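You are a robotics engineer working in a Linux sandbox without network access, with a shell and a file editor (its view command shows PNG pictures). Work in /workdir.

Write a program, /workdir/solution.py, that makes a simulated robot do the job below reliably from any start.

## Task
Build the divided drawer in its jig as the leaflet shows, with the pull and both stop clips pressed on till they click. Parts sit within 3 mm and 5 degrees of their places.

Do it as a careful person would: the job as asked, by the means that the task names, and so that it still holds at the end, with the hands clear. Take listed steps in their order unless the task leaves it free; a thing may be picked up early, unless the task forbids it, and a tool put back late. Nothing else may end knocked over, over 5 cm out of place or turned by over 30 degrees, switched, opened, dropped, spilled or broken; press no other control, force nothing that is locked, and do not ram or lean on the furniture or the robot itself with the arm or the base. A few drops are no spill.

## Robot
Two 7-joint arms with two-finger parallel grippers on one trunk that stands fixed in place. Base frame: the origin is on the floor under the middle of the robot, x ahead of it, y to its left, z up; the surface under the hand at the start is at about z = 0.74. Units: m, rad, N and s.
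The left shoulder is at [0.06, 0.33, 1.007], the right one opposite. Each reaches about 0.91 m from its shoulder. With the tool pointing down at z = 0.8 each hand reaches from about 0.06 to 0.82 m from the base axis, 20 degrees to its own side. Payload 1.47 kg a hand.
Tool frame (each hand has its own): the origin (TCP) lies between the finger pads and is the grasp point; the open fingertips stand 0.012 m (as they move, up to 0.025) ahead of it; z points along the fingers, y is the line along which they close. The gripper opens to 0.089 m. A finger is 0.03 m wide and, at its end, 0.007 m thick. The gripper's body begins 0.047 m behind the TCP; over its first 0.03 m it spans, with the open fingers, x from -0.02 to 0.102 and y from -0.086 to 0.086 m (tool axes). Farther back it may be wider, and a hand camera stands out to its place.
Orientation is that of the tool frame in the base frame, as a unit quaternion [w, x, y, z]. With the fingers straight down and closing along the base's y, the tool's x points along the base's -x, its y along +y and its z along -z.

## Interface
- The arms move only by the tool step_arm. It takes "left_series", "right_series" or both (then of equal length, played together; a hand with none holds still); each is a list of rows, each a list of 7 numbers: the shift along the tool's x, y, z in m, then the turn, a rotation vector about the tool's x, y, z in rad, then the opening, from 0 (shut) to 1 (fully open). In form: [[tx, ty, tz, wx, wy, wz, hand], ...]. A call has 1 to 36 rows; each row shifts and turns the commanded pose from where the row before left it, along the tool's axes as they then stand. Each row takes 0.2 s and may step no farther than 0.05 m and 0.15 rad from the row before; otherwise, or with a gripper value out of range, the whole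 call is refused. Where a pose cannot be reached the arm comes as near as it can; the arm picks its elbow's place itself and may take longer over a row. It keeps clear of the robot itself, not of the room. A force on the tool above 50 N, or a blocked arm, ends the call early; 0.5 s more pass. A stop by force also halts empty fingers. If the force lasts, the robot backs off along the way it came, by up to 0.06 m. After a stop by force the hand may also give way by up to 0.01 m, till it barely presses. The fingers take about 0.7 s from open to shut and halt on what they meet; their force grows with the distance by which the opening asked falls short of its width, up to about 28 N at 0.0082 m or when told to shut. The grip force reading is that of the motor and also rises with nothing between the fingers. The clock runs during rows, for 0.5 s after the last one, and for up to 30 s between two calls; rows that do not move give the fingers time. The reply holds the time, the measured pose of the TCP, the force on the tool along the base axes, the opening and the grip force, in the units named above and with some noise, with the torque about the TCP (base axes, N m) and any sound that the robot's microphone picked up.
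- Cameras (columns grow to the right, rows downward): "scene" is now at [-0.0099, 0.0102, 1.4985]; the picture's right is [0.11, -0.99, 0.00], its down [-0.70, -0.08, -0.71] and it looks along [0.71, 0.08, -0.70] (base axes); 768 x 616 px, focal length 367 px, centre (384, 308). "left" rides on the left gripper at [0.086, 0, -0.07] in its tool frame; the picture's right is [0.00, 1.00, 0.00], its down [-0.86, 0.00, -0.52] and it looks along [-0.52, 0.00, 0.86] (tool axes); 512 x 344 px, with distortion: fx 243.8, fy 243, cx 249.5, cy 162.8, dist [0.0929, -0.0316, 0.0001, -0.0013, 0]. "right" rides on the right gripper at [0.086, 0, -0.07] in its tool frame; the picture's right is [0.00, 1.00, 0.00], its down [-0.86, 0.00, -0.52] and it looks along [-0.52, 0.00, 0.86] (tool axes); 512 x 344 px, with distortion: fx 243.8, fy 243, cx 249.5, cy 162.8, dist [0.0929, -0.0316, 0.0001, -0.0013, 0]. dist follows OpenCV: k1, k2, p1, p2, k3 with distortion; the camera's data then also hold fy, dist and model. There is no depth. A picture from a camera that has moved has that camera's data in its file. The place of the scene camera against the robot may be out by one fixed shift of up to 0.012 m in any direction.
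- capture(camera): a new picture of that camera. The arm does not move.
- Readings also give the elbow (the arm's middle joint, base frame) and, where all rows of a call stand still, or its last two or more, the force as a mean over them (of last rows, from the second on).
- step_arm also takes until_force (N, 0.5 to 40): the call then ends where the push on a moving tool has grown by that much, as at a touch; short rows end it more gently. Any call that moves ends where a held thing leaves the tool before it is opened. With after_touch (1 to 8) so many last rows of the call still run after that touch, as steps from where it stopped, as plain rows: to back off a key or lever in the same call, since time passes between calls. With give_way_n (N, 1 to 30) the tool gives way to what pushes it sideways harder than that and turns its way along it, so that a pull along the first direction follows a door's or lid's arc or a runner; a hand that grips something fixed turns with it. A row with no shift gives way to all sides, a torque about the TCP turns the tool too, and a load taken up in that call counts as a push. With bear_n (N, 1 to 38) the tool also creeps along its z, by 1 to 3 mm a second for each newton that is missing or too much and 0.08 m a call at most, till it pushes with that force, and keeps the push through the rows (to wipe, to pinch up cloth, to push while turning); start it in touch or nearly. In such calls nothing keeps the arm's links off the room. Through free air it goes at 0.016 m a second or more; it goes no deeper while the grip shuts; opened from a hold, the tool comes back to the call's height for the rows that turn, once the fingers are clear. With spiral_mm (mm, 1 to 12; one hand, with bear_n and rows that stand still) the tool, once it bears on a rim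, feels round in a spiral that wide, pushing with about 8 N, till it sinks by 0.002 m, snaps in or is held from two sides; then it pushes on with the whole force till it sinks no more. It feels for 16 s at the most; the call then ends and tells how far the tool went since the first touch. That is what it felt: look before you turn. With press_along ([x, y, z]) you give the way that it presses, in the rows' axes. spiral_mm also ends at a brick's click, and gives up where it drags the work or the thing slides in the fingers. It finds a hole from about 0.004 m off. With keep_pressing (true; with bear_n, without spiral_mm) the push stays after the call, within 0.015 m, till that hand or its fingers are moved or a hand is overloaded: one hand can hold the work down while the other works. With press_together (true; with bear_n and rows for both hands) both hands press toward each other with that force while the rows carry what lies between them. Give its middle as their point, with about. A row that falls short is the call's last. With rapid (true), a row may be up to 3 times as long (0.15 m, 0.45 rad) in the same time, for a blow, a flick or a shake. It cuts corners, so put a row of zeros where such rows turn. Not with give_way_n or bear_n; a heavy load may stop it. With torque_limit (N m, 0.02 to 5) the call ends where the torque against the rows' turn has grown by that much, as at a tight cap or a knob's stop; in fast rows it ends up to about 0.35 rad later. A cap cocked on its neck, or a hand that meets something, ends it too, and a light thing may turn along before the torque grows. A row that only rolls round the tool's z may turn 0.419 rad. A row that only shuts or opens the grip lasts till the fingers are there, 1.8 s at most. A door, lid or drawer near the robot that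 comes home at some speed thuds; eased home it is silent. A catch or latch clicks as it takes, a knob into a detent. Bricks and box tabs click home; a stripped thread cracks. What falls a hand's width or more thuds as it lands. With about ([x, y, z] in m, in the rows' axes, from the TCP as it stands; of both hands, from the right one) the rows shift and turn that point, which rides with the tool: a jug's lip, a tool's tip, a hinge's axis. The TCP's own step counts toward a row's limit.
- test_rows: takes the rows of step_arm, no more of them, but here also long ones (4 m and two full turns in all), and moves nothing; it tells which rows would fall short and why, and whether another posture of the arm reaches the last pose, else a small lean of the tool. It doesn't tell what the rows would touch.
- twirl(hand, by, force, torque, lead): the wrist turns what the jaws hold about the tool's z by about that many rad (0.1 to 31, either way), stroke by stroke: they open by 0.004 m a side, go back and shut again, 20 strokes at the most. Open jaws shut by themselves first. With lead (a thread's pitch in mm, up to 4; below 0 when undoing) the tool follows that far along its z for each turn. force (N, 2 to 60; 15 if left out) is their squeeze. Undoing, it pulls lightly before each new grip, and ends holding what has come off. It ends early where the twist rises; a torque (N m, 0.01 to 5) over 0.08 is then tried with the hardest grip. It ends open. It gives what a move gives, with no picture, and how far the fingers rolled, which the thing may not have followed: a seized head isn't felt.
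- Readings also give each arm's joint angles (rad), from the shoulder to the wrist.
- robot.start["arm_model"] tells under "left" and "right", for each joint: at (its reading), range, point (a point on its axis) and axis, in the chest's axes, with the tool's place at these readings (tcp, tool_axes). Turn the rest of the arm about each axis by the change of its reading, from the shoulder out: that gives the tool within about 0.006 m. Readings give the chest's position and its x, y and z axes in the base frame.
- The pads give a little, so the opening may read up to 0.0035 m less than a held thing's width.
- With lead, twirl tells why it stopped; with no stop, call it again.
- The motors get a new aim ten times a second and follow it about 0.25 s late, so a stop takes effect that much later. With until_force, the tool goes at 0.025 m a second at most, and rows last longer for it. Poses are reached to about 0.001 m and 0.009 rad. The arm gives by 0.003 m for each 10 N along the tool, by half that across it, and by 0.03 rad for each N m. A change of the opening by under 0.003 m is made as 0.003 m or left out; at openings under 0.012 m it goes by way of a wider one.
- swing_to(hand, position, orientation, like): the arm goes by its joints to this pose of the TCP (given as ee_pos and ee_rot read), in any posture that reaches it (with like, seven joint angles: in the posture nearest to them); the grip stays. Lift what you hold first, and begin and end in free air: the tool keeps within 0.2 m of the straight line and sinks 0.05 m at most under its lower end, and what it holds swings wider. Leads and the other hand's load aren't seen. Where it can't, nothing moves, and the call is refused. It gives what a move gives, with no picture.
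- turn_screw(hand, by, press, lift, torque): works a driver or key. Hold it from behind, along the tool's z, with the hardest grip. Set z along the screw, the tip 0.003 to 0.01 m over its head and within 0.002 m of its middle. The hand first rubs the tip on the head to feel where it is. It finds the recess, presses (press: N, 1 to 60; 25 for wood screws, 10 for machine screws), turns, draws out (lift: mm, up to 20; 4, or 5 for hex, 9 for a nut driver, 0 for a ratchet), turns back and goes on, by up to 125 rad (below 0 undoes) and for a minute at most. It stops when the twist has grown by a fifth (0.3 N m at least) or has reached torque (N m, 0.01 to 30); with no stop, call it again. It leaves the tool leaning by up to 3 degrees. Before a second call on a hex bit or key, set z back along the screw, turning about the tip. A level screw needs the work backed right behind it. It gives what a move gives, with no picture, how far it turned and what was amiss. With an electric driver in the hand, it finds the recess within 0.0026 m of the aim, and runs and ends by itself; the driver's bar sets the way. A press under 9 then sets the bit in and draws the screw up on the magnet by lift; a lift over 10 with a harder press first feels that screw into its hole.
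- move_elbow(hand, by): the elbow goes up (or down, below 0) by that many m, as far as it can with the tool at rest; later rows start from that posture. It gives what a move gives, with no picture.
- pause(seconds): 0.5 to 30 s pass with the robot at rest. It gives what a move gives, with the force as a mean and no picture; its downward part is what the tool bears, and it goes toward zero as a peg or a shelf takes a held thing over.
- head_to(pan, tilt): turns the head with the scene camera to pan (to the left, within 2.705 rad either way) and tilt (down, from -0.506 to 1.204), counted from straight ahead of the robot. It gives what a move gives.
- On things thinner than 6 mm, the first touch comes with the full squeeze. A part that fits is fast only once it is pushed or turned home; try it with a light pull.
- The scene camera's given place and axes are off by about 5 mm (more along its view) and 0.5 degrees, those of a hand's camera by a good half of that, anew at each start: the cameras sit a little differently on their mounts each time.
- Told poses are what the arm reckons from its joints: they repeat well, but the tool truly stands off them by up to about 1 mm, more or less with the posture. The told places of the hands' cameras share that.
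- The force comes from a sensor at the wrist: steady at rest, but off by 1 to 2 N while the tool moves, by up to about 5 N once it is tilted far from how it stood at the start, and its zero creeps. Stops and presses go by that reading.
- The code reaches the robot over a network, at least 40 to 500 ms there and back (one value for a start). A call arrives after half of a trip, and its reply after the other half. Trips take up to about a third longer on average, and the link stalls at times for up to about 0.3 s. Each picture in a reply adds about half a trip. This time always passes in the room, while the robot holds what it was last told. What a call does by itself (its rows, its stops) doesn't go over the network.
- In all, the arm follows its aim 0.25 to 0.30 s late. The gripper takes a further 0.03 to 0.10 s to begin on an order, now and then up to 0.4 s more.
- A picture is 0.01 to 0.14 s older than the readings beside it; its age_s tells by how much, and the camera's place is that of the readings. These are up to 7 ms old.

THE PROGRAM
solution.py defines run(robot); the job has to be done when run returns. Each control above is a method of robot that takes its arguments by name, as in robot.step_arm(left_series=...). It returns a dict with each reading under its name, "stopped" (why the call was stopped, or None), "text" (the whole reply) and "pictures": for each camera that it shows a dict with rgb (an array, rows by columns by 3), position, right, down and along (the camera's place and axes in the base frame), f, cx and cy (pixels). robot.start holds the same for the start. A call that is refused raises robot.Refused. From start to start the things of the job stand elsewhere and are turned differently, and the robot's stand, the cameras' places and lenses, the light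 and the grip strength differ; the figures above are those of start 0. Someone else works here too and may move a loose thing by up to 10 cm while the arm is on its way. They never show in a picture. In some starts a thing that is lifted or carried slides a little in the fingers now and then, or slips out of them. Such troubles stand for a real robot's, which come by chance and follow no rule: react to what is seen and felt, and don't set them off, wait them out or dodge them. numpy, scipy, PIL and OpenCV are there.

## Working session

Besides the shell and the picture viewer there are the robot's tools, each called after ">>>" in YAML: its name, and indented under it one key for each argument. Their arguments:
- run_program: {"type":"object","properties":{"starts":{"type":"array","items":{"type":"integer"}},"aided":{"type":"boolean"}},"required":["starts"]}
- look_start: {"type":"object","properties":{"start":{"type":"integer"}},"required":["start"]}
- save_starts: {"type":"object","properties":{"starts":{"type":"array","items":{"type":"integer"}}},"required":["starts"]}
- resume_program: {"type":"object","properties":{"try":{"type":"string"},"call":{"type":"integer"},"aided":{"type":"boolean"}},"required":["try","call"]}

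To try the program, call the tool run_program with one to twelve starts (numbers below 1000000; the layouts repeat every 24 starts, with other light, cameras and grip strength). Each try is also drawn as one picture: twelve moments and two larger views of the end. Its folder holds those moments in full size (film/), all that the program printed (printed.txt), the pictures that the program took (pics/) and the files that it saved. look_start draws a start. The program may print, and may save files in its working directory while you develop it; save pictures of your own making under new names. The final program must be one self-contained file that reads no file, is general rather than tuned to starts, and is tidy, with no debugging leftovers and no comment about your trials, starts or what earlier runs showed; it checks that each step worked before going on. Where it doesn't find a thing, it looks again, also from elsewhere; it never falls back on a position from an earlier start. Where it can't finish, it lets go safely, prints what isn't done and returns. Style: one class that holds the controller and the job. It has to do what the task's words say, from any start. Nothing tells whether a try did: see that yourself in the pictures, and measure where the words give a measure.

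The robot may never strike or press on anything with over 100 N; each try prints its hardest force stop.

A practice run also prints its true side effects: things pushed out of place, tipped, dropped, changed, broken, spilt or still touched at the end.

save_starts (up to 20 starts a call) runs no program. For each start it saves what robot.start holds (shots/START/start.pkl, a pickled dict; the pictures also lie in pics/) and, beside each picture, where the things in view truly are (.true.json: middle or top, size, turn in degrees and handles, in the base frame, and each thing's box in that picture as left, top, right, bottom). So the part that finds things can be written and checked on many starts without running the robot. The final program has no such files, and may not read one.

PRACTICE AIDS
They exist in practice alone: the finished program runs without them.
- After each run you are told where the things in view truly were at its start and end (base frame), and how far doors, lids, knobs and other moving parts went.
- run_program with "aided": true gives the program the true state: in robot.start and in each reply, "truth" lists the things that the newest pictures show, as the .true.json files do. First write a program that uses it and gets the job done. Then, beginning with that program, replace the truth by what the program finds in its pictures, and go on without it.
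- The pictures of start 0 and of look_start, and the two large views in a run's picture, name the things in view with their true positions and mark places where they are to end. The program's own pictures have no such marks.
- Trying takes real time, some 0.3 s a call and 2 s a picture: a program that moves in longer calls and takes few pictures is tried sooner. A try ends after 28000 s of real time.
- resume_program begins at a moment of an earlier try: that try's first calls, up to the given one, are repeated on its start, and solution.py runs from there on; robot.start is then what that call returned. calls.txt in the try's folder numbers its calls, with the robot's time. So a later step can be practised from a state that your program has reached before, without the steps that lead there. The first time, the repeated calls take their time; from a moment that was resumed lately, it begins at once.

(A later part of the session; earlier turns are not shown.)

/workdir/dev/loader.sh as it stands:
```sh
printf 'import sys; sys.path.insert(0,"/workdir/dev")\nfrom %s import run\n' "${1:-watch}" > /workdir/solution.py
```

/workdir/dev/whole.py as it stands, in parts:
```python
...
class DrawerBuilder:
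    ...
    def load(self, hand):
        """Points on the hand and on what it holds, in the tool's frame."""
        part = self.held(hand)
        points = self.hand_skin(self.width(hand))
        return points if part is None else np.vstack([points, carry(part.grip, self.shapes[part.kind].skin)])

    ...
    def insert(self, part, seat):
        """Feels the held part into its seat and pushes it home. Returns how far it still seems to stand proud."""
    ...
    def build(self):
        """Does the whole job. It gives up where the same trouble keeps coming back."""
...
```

```bash
cd /workdir && cat src/a0_head.py src/a1_init.py src/b_shape.py src/c_arm.py
```

```text
"""Builds the divided drawer in its jig, with two arms, three cameras and the sense of touch.

Poses are 4 x 4 matrices in the base frame and lengths are metres, except in the tables of boxes,
which are in millimetres. A part's frame has its origin in the middle of its foot, x along its
length and z up. The jig's frame lies on the bench under the middle of the drawer, x to the back.
"""
import itertools
from contextlib import suppress

import cv2
import numpy as np
from numpy.linalg import inv, norm
from scipy import ndimage
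from scipy.spatial import cKDTree
from scipy.spatial.transform import Rotation

MM = 0.001
HANDS = ("left", "right")
BENCH = 0.74
FULL_OPENING = 0.0888
PARTITION = 0.004
TURN_STEP = np.radians(0.5)
# How well a shape's outline may match the pictures.
FAINT, LIKELY, SURE = 0.45, 0.8, 1.15

# Boxes are (x from, x to, y from, y to, z from, z to) and count for both signs of x.
# A shape is its solid boxes less its hollow ones.
WALL = [(0, 150, -8, 8, 0, 68)]
WALL_SLOTS = [(39.1, 47.9, 0, 8, 0, 68), (129.3, 138.7, 4, 8, 0, 68), (128.3, 139.7, 0, 4, 0, 68)]
SHAPES = {
    "bottom": ([(0, 105, -150, 150, 0, 7), (0, 89, -150, 150, 0, 13.5)], []),
    "felt": ([(0, 87.3, -126.6, 126.6, 13.6, 13.7)], []),
    "front": (WALL, WALL_SLOTS + [(0, 25.5, -8, 8, 65, 68)]),
    "back": (WALL, WALL_SLOTS + [(76.5, 101.5, -8, 8, 65, 68)]),
    "side": ([(0, 89, -6, 6, 0, 61), (89, 92.7, -4.4, 4.4, 0, 61), (92.7, 96.5, -5.3, 5.3, 0, 61)],
             [(27.1, 35.9, 1.2, 6, 0, 61)]),
    "short divider": ([(0, 96, -4, 4, 0, 42)], [(26.75, 36.25, -4, 4, 20, 42)]),
    "long divider": ([(0, 132, -4, 4, 0, 42)], [(38.75, 48.25, -4, 4, 0, 22)]),
    "bin": ([(0, 37.7, -24.8, 24.8, 3, 44), (0, 35.5, -22.5, 22.5, 0, 3)], [(2, 35.5, -22.5, 22.5, 3, 44)]),
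    "pull": ([(0, 25, -21, 21, 0, 14)], [(0, 25, 1.5, 18, 0, 11), (0, 25, -18, -1.5, 0, 11)]),
    "clip": ([(0, 12, -11.5, 11.5, 0, 14), (0, 12, -4, 4, 14, 28)], [(0, 12, -8.5, 8.5, 0, 11)]),
    "jig": ([(0, 121, -166, 166, 0, 5), (56, 121, 151, 166, 0, 21), (56, 121, -166, -151, 0, 21),
             (106, 121, 81, 166, 0, 21), (106, 121, -166, -81, 0, 21)], []),
    "rack": ([(0, 65, -24, 24, -4, 0), (45, 65, -24, 24, 0, 18.5)], []),
    "sheet": ([(0, 210, 0, 0.1, 0, 300)], []),
    "leaflet": ([(0, 215, -5, 12, 0, 310)], []),
    "bench": ([(0, 2000, -2000, 2000, -500, 0)], []),
    "trunk": ([(0, 50, -80, 20, 0, 850), (255, 405, -15, 135, 0, 330)], []),
}
WALLS = ("front", "back")
PANELS = WALLS + ("side", "short divider", "long divider")
PRESS_POINTS = {"pull": (0, 9.75, 14), "clip": (0, 0, 28)}
PULL_SEAMS = (-1.5, -18.3)
# Roll and pitch (degrees) at which parts can lie on the bench, the upright way first.
BOX_RESTS = ((0, 0), (90, 0), (-90, 0), (180, 0), (0, 90), (0, -90))
RESTS = {"bin": BOX_RESTS, "pull": BOX_RESTS, "clip": ((0, 0), (119, 0), (-119, 0), *BOX_RESTS[3:]),
         **dict.fromkeys(PANELS, BOX_RESTS[:3])}
SYMMETRIC = ("short divider", "long divider", "bin", "clip")

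# The leaflet's steps: name, shape, colour, place in the jig (mm, mm, mm, degrees), and how far
# the part has to go down (mm) from where it first meets the others.
STEPS = [
    ("back", "back", "pale", (97, 0, 7, 90), 14),
    ("front", "front", "white", (-97, 0, 7, -90), 14),
    ("left side", "side", "pale", (0, 134, 13.7, 180), 61.3),
    ("right side", "side", "pale", (0, -134, 13.7, 0), 61.3),
    ("right short divider", "short divider", "brown", (0, -43.5, 13.7, 0), 61.3),
    ("left short divider", "short divider", "brown", (0, 43.5, 13.7, 0), 61.3),
    ("far long divider", "long divider", "brown", (31.5, 0, 13.7, 90), 61.3),
    ("near long divider", "long divider", "brown", (-31.5, 0, 13.7, 90), 61.3),
    ("green bin", "bin", "green", (62.2, 87.7, 13.7, 90), 61.3),
    ("yellow bin", "bin", "yellow", (62.2, 0, 13.7, 90), 61.3),
    ("blue bin", "bin", "blue", (62.2, -87.7, 13.7, 90), 61.3),
    ("pull", "pull", "white", (-106.75, 0, 61, -90), 14),
    ("left clip", "clip", "orange", (97, 89, 61, 90), 14),
    ("right clip", "clip", "orange", (97, -89, 61, 90), 14),
]

# Colours against the bench's, as logarithms: red over green, blue over green and brightness; the direction
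# (degrees) in which the first two vary most; and how much they vary along it, across it and in brightness.
COLOURS = {
    "bench": (0, 0, -0.03, 115, 0.03, 0.012, 0.16),
    "beech": (0.1, -0.12, -0.5, 115, 0.055, 0.025, 0.32),
    "pale": (0.06, -0.16, -0.17, 117, 0.12, 0.018, 0.27),
    "white": (-0.04, 0.105, -0.1, 120, 0.04, 0.014, 0.25),
    "brown": (0.23, -0.18, -0.67, 123, 0.11, 0.03, 0.33),
    "felt": (-0.12, 0.07, -0.3, 110, 0.03, 0.018, 0.18),
    "green": (-0.46, -0.31, -0.75, 30, 0.17, 0.09, 0.45),
    "yellow": (0.15, -0.95, -0.32, 96, 0.35, 0.07, 0.3),
    "blue": (-0.42, 0.45, -0.63, 139, 0.17, 0.06, 0.42),
    "orange": (0.36, -0.62, -0.13, 118, 0.24, 0.06, 0.22),
    "finger": (0.03, -0.03, -1.25, 120, 0.06, 0.03, 0.3),
}

# The outline of a finger as its camera sees it: edges from the middle of the pad's end, anticlockwise.
FINGER_EDGES = [((7.05, 14, -27), (7.05, 14, -12)), ((15.15, 7.03, -17), (15.15, 7.03, -3)),
                ((14.7, 6.3, -1.2), (14.7, 2.7, -1.2)), ((11, 0.13, -0.57), (-11, 0.13, -0.57)),
                ((-15.4, 0.15, -5), (-15.4, 0.15, -28))]

# What lies behind the fingers, in the tool's frame: palm, body, wrist, plug, camera and its stalk.
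HAND_BODY = [(-25, 35, -55, 55, -60, -44), (-41, 41, -55, 55, -150, -58), (-41, 41, -41, 41, -240, -150),
             (-60, -40, -21, 21, -121, -77), (69, 113, -24, 24, -100, -63), (40, 70, -12, 12, -135, -85)]


def shift(x=0.0, y=0.0, z=0.0):
    pose = np.eye(4)
    pose[:3, 3] = x, y, z
    return pose


def twist(vector):
    pose = np.eye(4)
    pose[:3, :3] = cv2.Rodrigues(np.asarray(vector, float))[0]
    return pose


def turn(axis, degrees):
    return twist(np.eye(3)["xyz".index(axis)] * np.radians(degrees))


def rotation_vector(pose):
    return Rotation.from_matrix(pose[:3, :3]).as_rotvec()


def carry(pose, points):
    return points @ np.swapaxes(pose[..., :3, :3], -1, -2) + pose[..., None, :3, 3]


def unit(vectors):
    return vectors / (norm(vectors, axis=-1, keepdims=True) + 1e-12)


def nudges(frame, steps):
    """Motions by these steps (a shift and a rotation vector each) along and about a frame's axes."""
    poses = np.tile(np.eye(4), (len(steps), 1, 1))
    poses[:, :3, :3], poses[:, :3, 3] = Rotation.from_rotvec(steps[:, 3:]).as_matrix(), steps[:, :3]
    return frame @ poses @ inv(frame)


def spread(x, y, z, roll=0.0, pitch=0.0, yaw=0.0):
    """How far a pose may be off, from millimetres and degrees."""
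    return np.r_[np.array([x, y, z]) * MM, np.radians([roll, pitch, yaw])] + 1e-7


def heading(pose):
    return np.degrees(np.arctan2(pose[1, 0], pose[0, 0]))


def tilt(pose):
    return np.degrees(np.arccos(np.clip(pose[2, 2], -1, 1)))


def attitude(pose):
    """Roll and pitch in degrees."""
    return np.degrees(np.arctan2(pose[2, 1], pose[2, 2])), -np.degrees(np.arcsin(np.clip(pose[2, 0], -1, 1)))


def other_hand(hand):
    return HANDS[hand == "left"]


class Record:
    """A few named values."""

    def __init__(self, **values):
        vars(self).update(values)


class Setback(Exception):
    """A step did not work; the message says how."""


class DrawerBuilder:
    """The controller of both arms, and the job."""

    def __init__(self, robot):
        self.robot = robot
        self.now = robot.start
        self.arms = {hand: self.read_arm(hand) for hand in HANDS}
        self.aim = {hand: self.tool(hand) for hand in HANDS}
        self.opening = {hand: self.width(hand) for hand in HANDS}
        self.mounts = {camera: np.eye(4) for camera in HANDS + ("scene",)}
        self.cameras = {hand: inv(self.aim[hand]) @ self.camera_pose(robot.start["pictures"][hand]) for hand in HANDS}
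        self.shapes = {kind: self.make_shape(*boxes) for kind, boxes in SHAPES.items()}
        self.shapes["pull"].edges = np.vstack([self.shapes["pull"].edges,
                                               np.array([[(-25, y, 14), (25, y, 14)] for y in PULL_SEAMS]) * MM])
        self.skins = {}
        self.clicks = 0
        self.bare = np.array([(x, y, 0.1) for x in np.arange(0.45, 0.8, 0.02) for y in np.arange(-0.55, 0.55, 0.02)])
        self.balance = {}
        self.chance = np.random.default_rng(0)
        self.jig = self.overview = self.bare_tree = None
        self.fixtures = []
        self.bench = self.add_fixture("bench", shift(z=BENCH))
        self.add_fixture("trunk", shift(z=BENCH) @ turn("z", -90))
        self.parts = [Record(name=name, kind=kind, colour=colour, drop=drop * MM, pose=None, hand=None, grip=None,
                             grasp=None, seen=None, stood=None, edges=None, planned=None, tried=[], misfits=0,
                             place=shift(x * MM, y * MM, z * MM) @ turn("z", yaw), shaken=False, clicked=False, done=False)
                      for name, kind, colour, (x, y, z, yaw), drop in STEPS]

    def add_fixture(self, kind, pose):
        self.fixtures.append(Record(name=kind, kind=kind, pose=pose, hand=None))
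        return self.fixtures[-1]

    # ------------------------------------------------------------------ readings

    def tool(self, hand):
        w, x, y, z = self.now[hand + "_ee_rot"]
        pose = shift(*self.now[hand + "_ee_pos"])
        pose[:3, :3] = Rotation.from_quat([x, y, z, w]).as_matrix()
        return pose

    def joints(self, hand):
        return np.array(self.now[hand + "_joint angles"])

    def force(self, hand):
        return np.array(self.now[hand + "_ft_force"])

    def width(self, hand):
        return self.now[hand + "_grip_width"]

    # ------------------------------------------------------------------ shapes and room

    @staticmethod
    def box_skin(boxes, spacing):
        """Points all over the faces of boxes."""
        points = []
        for box in boxes:
            lines = [np.linspace(a, b, int((b - a) / spacing) + 2) for a, b in box.reshape(3, 2)]
            grid = np.stack(np.meshgrid(*lines, indexing="ij"), -1).reshape(-1, 3)
            points.append(grid[((grid == box[0::2]) | (grid == box[1::2])).any(1)])
        return np.vstack(points)

    def make_shape(self, solid, hollow):
        """The boxes that fill a shape, points on its skin, and the ends of its edges."""
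        solid, hollow = ([np.array(box) * MM for a, b, *rest in boxes for box in ((a, b, *rest), (-b, -a, *rest))]
                         for boxes in (solid, hollow))
        cuts = [np.unique([box[2 * k:2 * k + 2] for box in solid + hollow]) for k in range(3)]
        middles = np.stack(np.meshgrid(*[(c[1:] + c[:-1]) / 2 for c in cuts], indexing="ij"), -1)
        filled = np.zeros(middles.shape[:3], bool)
        for boxes, value in ((solid, True), (hollow, False)):
            for box in boxes:
                filled[((middles > box[0::2]) & (middles < box[1::2])).all(-1)] = value
        cells = []
        for j, k in np.ndindex(filled.shape[1:]):
            for run, in ndimage.find_objects(ndimage.label(filled[:, j, k])[0]):
                cells.append([*cuts[0][[run.start, run.stop]], *cuts[1][j:j + 2], *cuts[2][k:k + 2]])
        edges = []
        for axis in range(3):
            first, second = (axis + 1) % 3, (axis + 2) % 3
            padded = np.pad(filled.transpose(axis, first, second), ((0, 0), (1, 1), (1, 1))).astype(int)
            count = padded[:, 1:, 1:] + padded[:, :-1, 1:] + padded[:, 1:, :-1] + padded[:, :-1, :-1]
            for j, k in np.ndindex(count.shape[1:]):
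                for run, in ndimage.find_objects(ndimage.label(count[:, j, k] % 2)[0]):
                    edges.append([np.roll([end, cuts[first][j], cuts[second][k]], axis)
                                  for end in cuts[axis][[run.start, run.stop]]])
        shape = self.block(np.array(cells))
        shape.skin, shape.edges = self.box_skin(shape.cells, max(0.014, shape.size.max() / 25)), np.array(edges)
        return shape

    @staticmethod
    def block(cells):
        low, high = cells[:, 0::2].min(0), cells[:, 1::2].max(0)
        return Record(cells=cells, size=high - low, middle=(low + high) / 2)

    @staticmethod
    def fingertip(opening):
        """How far the fingertips stand ahead of the TCP."""
        return np.sqrt(0.055 ** 2 - (opening / 2 - 0.009) ** 2) - 0.0299

    def finger_boxes(self, opening):
        tip, half = self.fingertip(opening) / MM, opening / 2 / MM
        boxes = [(-15.6, 15.6, half, half + 7, tip - 38, tip), (-9.5, 9.5, half, half + 13, tip - 40, tip - 9),
                 (-10, 10, half, half + 19, tip - 60, tip - 37), (-10, 10, half, half + 33, -45, -25),
                 (-12, 12, 10, min(half + 52, 87), -60, -32)]
        return np.array([box for a, b, c, d, e, f in boxes for box in ((a, b, c, d, e, f), (a, b, -d, -c, e, f))]) * MM

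    def hand_skin(self, opening):
        key = round(opening / MM)
        if key not in self.skins:
            self.skins[key] = np.vstack([self.box_skin(self.finger_boxes(key * MM), 0.008),
                                         self.box_skin(np.array(HAND_BODY) * MM, 0.014)])
        return self.skins[key]

    def things(self, but=None):
        """All that stands on the bench, as far as it is known."""
        return [thing for thing in self.fixtures + self.parts
                if thing.pose is not None and thing.hand is None and thing is not but]

    def obstacles(self, hand):
        """All that a hand has to keep off: the things on the bench, the other hand and its load."""
        other = other_hand(hand)
        self.shapes[other] = self.block(np.vstack([self.finger_boxes(self.width(other)), np.array(HAND_BODY) * MM]))
        load = [Record(kind=part.kind, pose=self.tool(other) @ part.grip) for part in self.parts if part.hand == other]
        return self.things() + load + [Record(kind=other, pose=self.tool(other))]

    def middle(self, thing, pose=None):
        return carry(thing.pose if pose is None else pose, self.shapes[thing.kind].middle[None])[0]

    def clearance(self, kind, pose, things):
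        return self.gaps(carry(pose, self.shapes[kind].skin), things).min()

    def gaps(self, points, things, reach=0.06):
        """Each point's distance from the nearest of the things, up to reach."""
        gaps = np.full(len(points), reach)
        middle, extent = (points.max(0) + points.min(0)) / 2, np.ptp(points, axis=0) / 2
        for thing in things:
            shape, spin, origin = self.shapes[thing.kind], thing.pose[:3, :3], thing.pose[:3, 3]
            half = shape.size / 2 + reach
            if (np.abs((middle - origin) @ spin - shape.middle) > half + extent @ np.abs(spin)).any():
                continue
            local = (points - origin) @ spin
            near = (np.abs(local - shape.middle) < half).all(1)
            if near.any():
                outside = np.maximum(shape.cells[:, 0::2] - local[near, None], local[near, None] - shape.cells[:, 1::2])
                gaps[near] = np.minimum(gaps[near], norm(np.maximum(outside, 0), axis=2).min(1))
        return gaps

    def is_clear(self, hand, joints, tool, points, things, margin):
        """Whether the forearm, and these points that ride with the tool, keep off the things and the other shoulder."""
        pivots = self.forward(hand, joints)[1]
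        arm = np.vstack([np.linspace(pivots[3], pivots[4], 8), pivots[6]])
        return (norm(arm - self.arms[other_hand(hand)].shoulder, axis=1).min() > 0.225
                and self.gaps(carry(tool, points), things, margin).min() >= margin
                and self.gaps(arm, [thing for thing in things if thing.kind != "trunk"], 0.06).min() >= 0.06)

    # ------------------------------------------------------------------ kinematics

    def read_arm(self, hand):
        start = self.robot.start
        model = start["arm_model"][hand]
        chest = shift(*start["chest position"])
        chest[:3, :3] = np.transpose(start["chest axes"])
        tool = shift(*model["tcp"])
        tool[:3, :3] = Rotation.from_matrix(np.transpose(model["tool_axes"])).as_matrix()
        tool = chest @ tool
        points, axes = carry(chest, np.array(model["point"])), np.array(model["axis"]) @ chest[:3, :3].T
        wrist = carry(inv(tool), points)[4]
        return Record(at=np.array(model["at"]), limits=np.transpose(model["range"]) + [[0.09], [-0.09]], tool=tool,
                      points=points, axes=axes / norm(axes, axis=1, keepdims=True), shoulder=points[0],
                      length=-wrist[2], offset=norm(wrist[:2]),
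                      span=norm(points[3] - points[0]) + norm(points[4] - points[3]) - 0.011)

    def forward(self, hand, joints):
        """The tool's pose, and a point on each joint's axis and its direction."""
        arm = self.arms[hand]
        spin, offset, points, axes = np.eye(3), np.zeros(3), np.empty((7, 3)), np.empty((7, 3))
        for k in range(7):
            points[k], axes[k] = spin @ arm.points[k] + offset, spin @ arm.axes[k]
            spin = spin @ cv2.Rodrigues(arm.axes[k] * (joints[k] - arm.at[k]))[0]
            offset = points[k] - spin @ arm.points[k]
        whole = shift(*offset)
        whole[:3, :3] = spin
        return whole @ arm.tool, points, axes

    def distance(self, places, hands=HANDS):
        """How far places on the bench lie from the nearest of the shoulders."""
        return np.min([norm((places - self.arms[hand].shoulder)[..., :2], axis=-1) for hand in hands], axis=0)

    def slack(self, hand, tool):
        """How much farther the arm could comfortably stretch."""
        arm = self.arms[hand]
        flange = tool[:3, 3] - arm.length * tool[:3, 2] - arm.shoulder
        ahead = flange @ tool[:3, 2]
        return arm.span - np.hypot(ahead, norm(flange - ahead * tool[:3, 2]) - arm.offset)

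    def solve(self, hand, tool, seed=None):
        """Joint angles for a pose with the elbow as upright as may be, or None."""
        arm = self.arms[hand]
        low, high = arm.limits
        if self.slack(hand, tool) < -0.003:
            return None
        if seed is None:
            flange = tool[:3, 3] - arm.length * tool[:3, 2] - arm.shoulder
            seed = np.array([-np.arctan2(flange[1], flange[0]), 0.3, 0, 1.5, 0, 1, 0])
            rest = inv(self.forward(hand, seed)[0]) @ tool
            seed[6] = -np.arctan2(rest[1, 0] - rest[0, 1], rest[0, 0] + rest[1, 1])
        joints = np.clip(seed, low, high)
        for _ in range(60):
            now, points, axes = self.forward(hand, joints)
            error = np.r_[tool[:3, 3] - now[:3, 3], 0.3 * rotation_vector(tool @ inv(now)), -0.003 * joints[2]]
            slopes = np.vstack([np.cross(axes, now[:3, 3] - points).T, 0.3 * axes.T, 0.003 * np.eye(7)[2]])
            for _ in range(2):
                step = np.linalg.solve(slopes.T @ slopes + 1e-5 * np.eye(7), slopes.T @ error)
                slopes[:, ((joints <= low) & (step < 0)) | ((joints >= high) & (step > 0))] = 0
            joints = np.clip(joints + step / max(1, np.abs(step).max() / 0.3), low, high)
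            if np.abs(step).max() < 0.002:
                break
        easy = abs(joints[2]) < 0.9 and abs(joints[4]) < 2.2 and -1.4 < joints[5] < 2.4
        return joints if easy and norm(error[:6]) < MM else None
```

```bash
cd /workdir && python3 -c "
import sys; sys.path.insert(0,'dev')
import build; build.load()" && grep -c dbg dev/whole.py; sh dev/loader.sh watch; cat solution.py; cat src/d_move.py
```

```text
0
import sys; sys.path.insert(0,"/workdir/dev")
from watch import run
    # ------------------------------------------------------------------ motion

    def held(self, hand):
        return next((part for part in self.parts if part.hand == hand), None)

    def load(self, hand):
        """Points on the hand and on what it holds, in the tool's frame."""
        part = self.held(hand)
        points = self.hand_skin(self.width(hand))
        return points if part is None else np.vstack([points, carry(part.grip, self.shapes[part.kind].skin)])

    def holds(self, hand, grasp):
        return max(grasp.least - 0.0035, grasp.least / 2) < self.width(hand) < grasp.width + 0.0035

    def heed(self, hand, reply):
        """Takes in the reply to a move, and returns why it stopped early, if it did."""
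        self.now = reply
        self.clicks += any(sound in str(reply.get("heard")) for sound in ("snap", "click"))
        short = "out of reach" in reply["text"]
        if reply["stopped"] or short:
            self.aim[hand] = self.tool(hand)
        for part in self.parts:
            if part.hand and self.opening[part.hand] == 0 and self.width(part.hand) < part.grasp.least / 2:
                part.seen = self.tool(part.hand) @ part.grip
                part.hand = part.pose = None
                self.shake()
                raise Setback(f"the {part.name} slipped out of the fingers")
        if short:
            raise Setback(f"the {hand} arm fell short")
        return reply["stopped"]

    def follow(self, hand, poses, pace, rest=0, **options):
        """Moves the tool in straight lines through poses, then waits `rest` rows. Returns why it stopped, if it did."""
        grip, rows = min(self.opening[hand] / FULL_OPENING, 1.0), []
        for start, end in zip([self.aim[hand]] + poses, poses):
            way, spin = (end - start)[:3, 3], rotation_vector(inv(start) @ end)
            count = max(1, int(np.ceil(max(norm(way) / pace, norm(spin) / 0.1) - 1e-6)))
            rows += [np.r_[way @ (start @ twist(spin * k / count))[:3, :3] / count, spin / count, grip].tolist()
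                     for k in range(count)]
        rows += [[0.0] * 6 + [grip]] * rest
        for first in range(0, len(rows), 36):
            if self.heed(hand, self.robot.step_arm(**{hand + "_series": rows[first:first + 36]}, **options)):
                return self.now["stopped"]
        self.aim[hand] = poses[-1]
        return None

    def glide(self, hand, pose=None, opening=None, pace=0.015, **options):
        if opening is not None:
            self.opening[hand] = opening
        return self.follow(hand, [self.aim[hand] if pose is None else pose], pace, **options)

    def lift(self, hand, height, **options):
        return self.glide(hand, shift(z=height) @ self.aim[hand], **options)

    def settle(self, hand, pose):
        """Brings the measured pose as near to this one as the arm's steps allow."""
        self.glide(hand, pose, rest=2)
        for _ in range(3):
            tool = self.tool(hand)
            way = np.round(0.92 * (pose - tool)[:3, 3] / MM) * MM
            spin = np.round(0.92 * rotation_vector(pose @ inv(tool)) / TURN_STEP) * TURN_STEP
            if not (way.any() or spin.any()):
                break
            aim = twist(spin) @ self.aim[hand]
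            aim[:3, 3] = self.aim[hand][:3, 3] + way
            self.glide(hand, aim, rest=2)

    def route(self, hand, start, end, points, things, splits=2):
        """Postures to swing through from one posture to another, clear of all things, or None."""
        path = np.linspace(start, end, int(np.abs(end - start).max() / 0.06) + 3)
        tools = np.array([self.forward(hand, joints)[0] for joints in path])
        places = tools[:, :3, 3]
        astray = norm(places - np.linspace(places[0], places[-1], len(path)), axis=1).max()
        sag = places[[0, -1], 2].min() - places[:, 2].min()
        margin = np.clip(min(self.gaps(carry(tool, points), things).min() for tool in tools[[0, -1]]) - 0.003, MM, 0.02)
        if astray < 0.25 and sag < 0.07 and all(
                self.is_clear(hand, joints, tool, points, things, margin) for joints, tool in zip(path, tools)):
            return [end] if astray < 0.15 and sag < 0.035 else list(np.linspace(start, end, 4)[1:])
        inward = (self.arms[hand].shoulder - places.mean(0)) * [1, 1, 0]
        for up, back, share in itertools.product((0.02, 0.08, 0.16), (0.03, 0.1), (0.5, 0, 1)) if splits else ():
            k = round(share * (len(path) - 1))
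            middle = shift(*inward / norm(inward) * back) @ tools[k]
            middle[2, 3] = places[[0, k, -1], 2].max() + up
            between = self.solve(hand, middle, path[k])
            if between is not None and self.is_clear(hand, between, middle, points, things, 0.025):
                first = self.route(hand, start, between, points, things, splits - 1)
                second = first and self.route(hand, between, end, points, things, splits - 1)
                if second:
                    return first + second
        return None

    def swing(self, hand, pose, seed=None):
        """Takes the tool to a pose in free air, by the joints."""
        end = self.solve(hand, pose, seed)
        if end is None:
            raise Setback(f"the {hand} arm does not reach that far")
        route = self.route(hand, self.joints(hand), end, self.load(hand), self.obstacles(hand))
        if route is None:
            self.now = self.robot.move_elbow(hand=hand, by=0.15)
            route = self.route(hand, self.joints(hand), end, self.load(hand), self.obstacles(hand))
        if route is None:
            raise Setback(f"the {hand} arm finds no free way")
        for joints in route:
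            goal = pose if joints is route[-1] else self.forward(hand, joints)[0]
            if self.held(hand) and self.carry_leg(hand, joints, goal) or self.swing_leg(hand, joints, goal):
                raise Setback(f"the {hand} arm was stopped on its way")

    def carry_leg(self, hand, joints, pose):
        """Covers a swing's way in rows, which is gentler on a load."""
        path = np.linspace(self.joints(hand), joints, 40)
        tools = [self.forward(hand, between)[0] for between in path]
        steps = [max(norm((b - a)[:3, 3]) / 0.025, norm(rotation_vector(inv(a) @ b)) / 0.1) for a, b in zip(tools, tools[1:])]
        count = int(np.ceil(1.1 * sum(steps)))
        shares = np.interp(np.linspace(0, sum(steps), count + 1)[1:-1], np.cumsum([0] + steps), np.linspace(0, 1, 40))
        return self.follow(hand, [self.forward(hand, path[0] + share * (joints - path[0]))[0] for share in shares] + [pose], 0.03)

    def swing_leg(self, hand, joints, pose):
        """One swing; while it is refused, the same way is covered piece by piece in straight lines."""
        if np.abs(self.joints(hand) - joints).max() < 0.4 and norm((self.tool(hand) - pose)[:3, 3]) < 0.004:
            return self.glide(hand, pose) if self.aim[hand] is not pose else None
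        x, y, z, w = Rotation.from_matrix(pose[:3, :3]).as_quat().tolist()
        for between in np.linspace(self.joints(hand), joints, 6)[1:]:
            try:
                reply = self.robot.swing_to(hand=hand, position=pose[:3, 3].tolist(), orientation=[w, x, y, z],
                                            like=joints.tolist())
            except self.robot.Refused:
                if self.glide(hand, self.forward(hand, between)[0], pace=0.025):
                    return self.now["stopped"]
            else:
                self.aim[hand] = pose
                return self.heed(hand, reply)
        return self.glide(hand, pose)

    def lines(self, part, start, end):
        """Lines over the bench from one place to another. A small part had best go round the drawer, and off the rim."""
        x, y, _ = carry(inv(self.jig.pose), end[None])[0]
        ring = carry(self.jig.pose, np.array(list(itertools.product((-0.155, x, 0.16), (-0.205, y, 0.205), [0]))))
        found = []
        for count in range(1 if part.kind in PANELS else 3):
            for corners in itertools.permutations(ring, count):
                points = np.array([start, *corners, end]) * [1, 1, 0]
                lengths = np.cumsum([0, *norm(np.diff(points, axis=0), axis=1)])
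                line = np.transpose([np.interp(np.linspace(0, lengths[-1], 60), lengths, values) for values in points.T])
                over = (np.abs(carry(inv(self.jig.pose), line)[:, :2]) < [0.115, 0.16]).all(1)
                awkward = (self.rim_distance(line) < 0.06) | (self.distance(line) > 0.76)
                risk = lengths[-1] * np.mean(1 + 10 * over + 5 * awkward) + 0.02 * count
                found.append(Record(places=line, length=lengths[-1], risk=risk))
        return sorted(found, key=lambda line: line.risk)

    @staticmethod
    def headroom(part):
        """How high over the bare bench a part is carried. The smallest would bounce away if they fell far."""
        return 0.01 if part.kind in PRESS_POINTS else 0.03

    def skim(self, trip, line, shares):
        """Tool poses that take a part along a line just above all things, or None.

        For each, `shares` tells how much of the line is done, and how much of the turn between the trip's postures.
        """
        hand, part, joints = trip.hand, trip.part, trip.start
        margin, tools = 0.018 + self.shapes[part.kind].size[0] / 30, []
        for moved, turned in shares:
            tool = self.forward(hand, trip.start + turned * (trip.end - trip.start))[0]
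            tool[:3, 3] += line.places[round(59 * moved)] - self.middle(part, tool @ trip.grip)
            tool[2, 3] += BENCH + self.headroom(part) - carry(tool, trip.points)[:, 2].min()
            for _ in range(7):
                while self.gaps(carry(tool, trip.points), trip.things, margin).min() < margin:
                    tool[2, 3] += 0.006
                if self.slack(hand, tool) >= 0:
                    break
                tool[:2, 3] += unit((self.arms[hand].shoulder - tool[:3, 3])[:2]) * 0.005
            tools.append(tool)
        for tool, height in zip(tools, ndimage.maximum_filter1d([tool[2, 3] for tool in tools], 3)):
            tool[2, 3], before = height, joints
            joints = self.solve(hand, tool, before)
            if (joints is None or np.abs(joints - before).max() > 0.7
                    or not self.is_clear(hand, joints, tool, trip.points, trip.things + [self.bench], MM * 8)):
                return None
        return tools if np.abs(joints - trip.end).max() < 1 else None

    def low_way(self, part, hand, grasp, tool, joints, site, tries):
        """Tool poses that take a part, held with the tool and the joints so, to just above a site, or None."""
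        grip = part.grip if part.hand else inv(grasp.pose)
        trip = Record(part=part, hand=hand, grip=grip, start=joints, end=self.access(hand, grasp, site),
                      points=np.vstack([self.hand_skin(grasp.width), carry(grip, self.shapes[part.kind].skin)]),
                      things=[thing for thing in self.obstacles(hand) if thing not in (part, self.bench)])
        lines = self.lines(part, self.middle(part, tool @ grip), self.middle(part, site.pose))
        for line in lines[:tries] if trip.end is not None else ():
            moves, turns = int(line.length / 0.015) + 2, int(np.abs(trip.end - joints).max() / 0.1) + 2
            orders = [np.linspace((0, 0), (1, 1), max(moves, turns)),
                      np.vstack([np.linspace((0, 0), (0, 1), turns), np.linspace((0, 1), (1, 1), moves)[1:]]),
                      np.vstack([np.linspace((0, 0), (1, 0), moves), np.linspace((1, 0), (1, 1), turns)[1:]])]
            ways = list(filter(None, (self.skim(trip, line, shares) for shares in orders)))
            if ways:
                return min(ways, key=lambda way: sum((self.middle(part, pose @ grip)[2] - BENCH) ** 2 for pose in way))
        return None

    def rise(self, hand):
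        top = self.overhead(hand, self.aim[hand], self.load(hand))
        if norm((top - self.aim[hand])[:3, 3]) > 0.004:
            self.glide(hand, top)

    def travel(self, hand, pose, seed=None, opening=None):
        """Up, across and down to a pose, with the other arm out of the way."""
        self.park(other_hand(hand))
        near = norm((pose - self.aim[hand])[:3, 3]) < 0.02 and norm(rotation_vector(inv(pose) @ self.aim[hand])) < 0.25
        if not near:
            self.rise(hand)
            self.swing(hand, self.overhead(hand, pose, self.load(hand)), seed)
        if self.glide(hand, pose, opening, rest=1):
            raise Setback(f"the {hand} arm was stopped on its way down")

    def park(self, hand):
        """Draws an arm back beside its shoulder, out of the other's way and out of the head's view."""
        side = 1 if hand == "left" else -1
        pose = shift(*self.arms[hand].shoulder + [0.14, 0.22 * side, 0.045]) @ turn("z", 20 * side) @ turn("x", 180)
        if norm((pose - self.aim[hand])[:3, 3]) > 0.01:
            self.rise(hand)
            self.swing(hand, pose)
```

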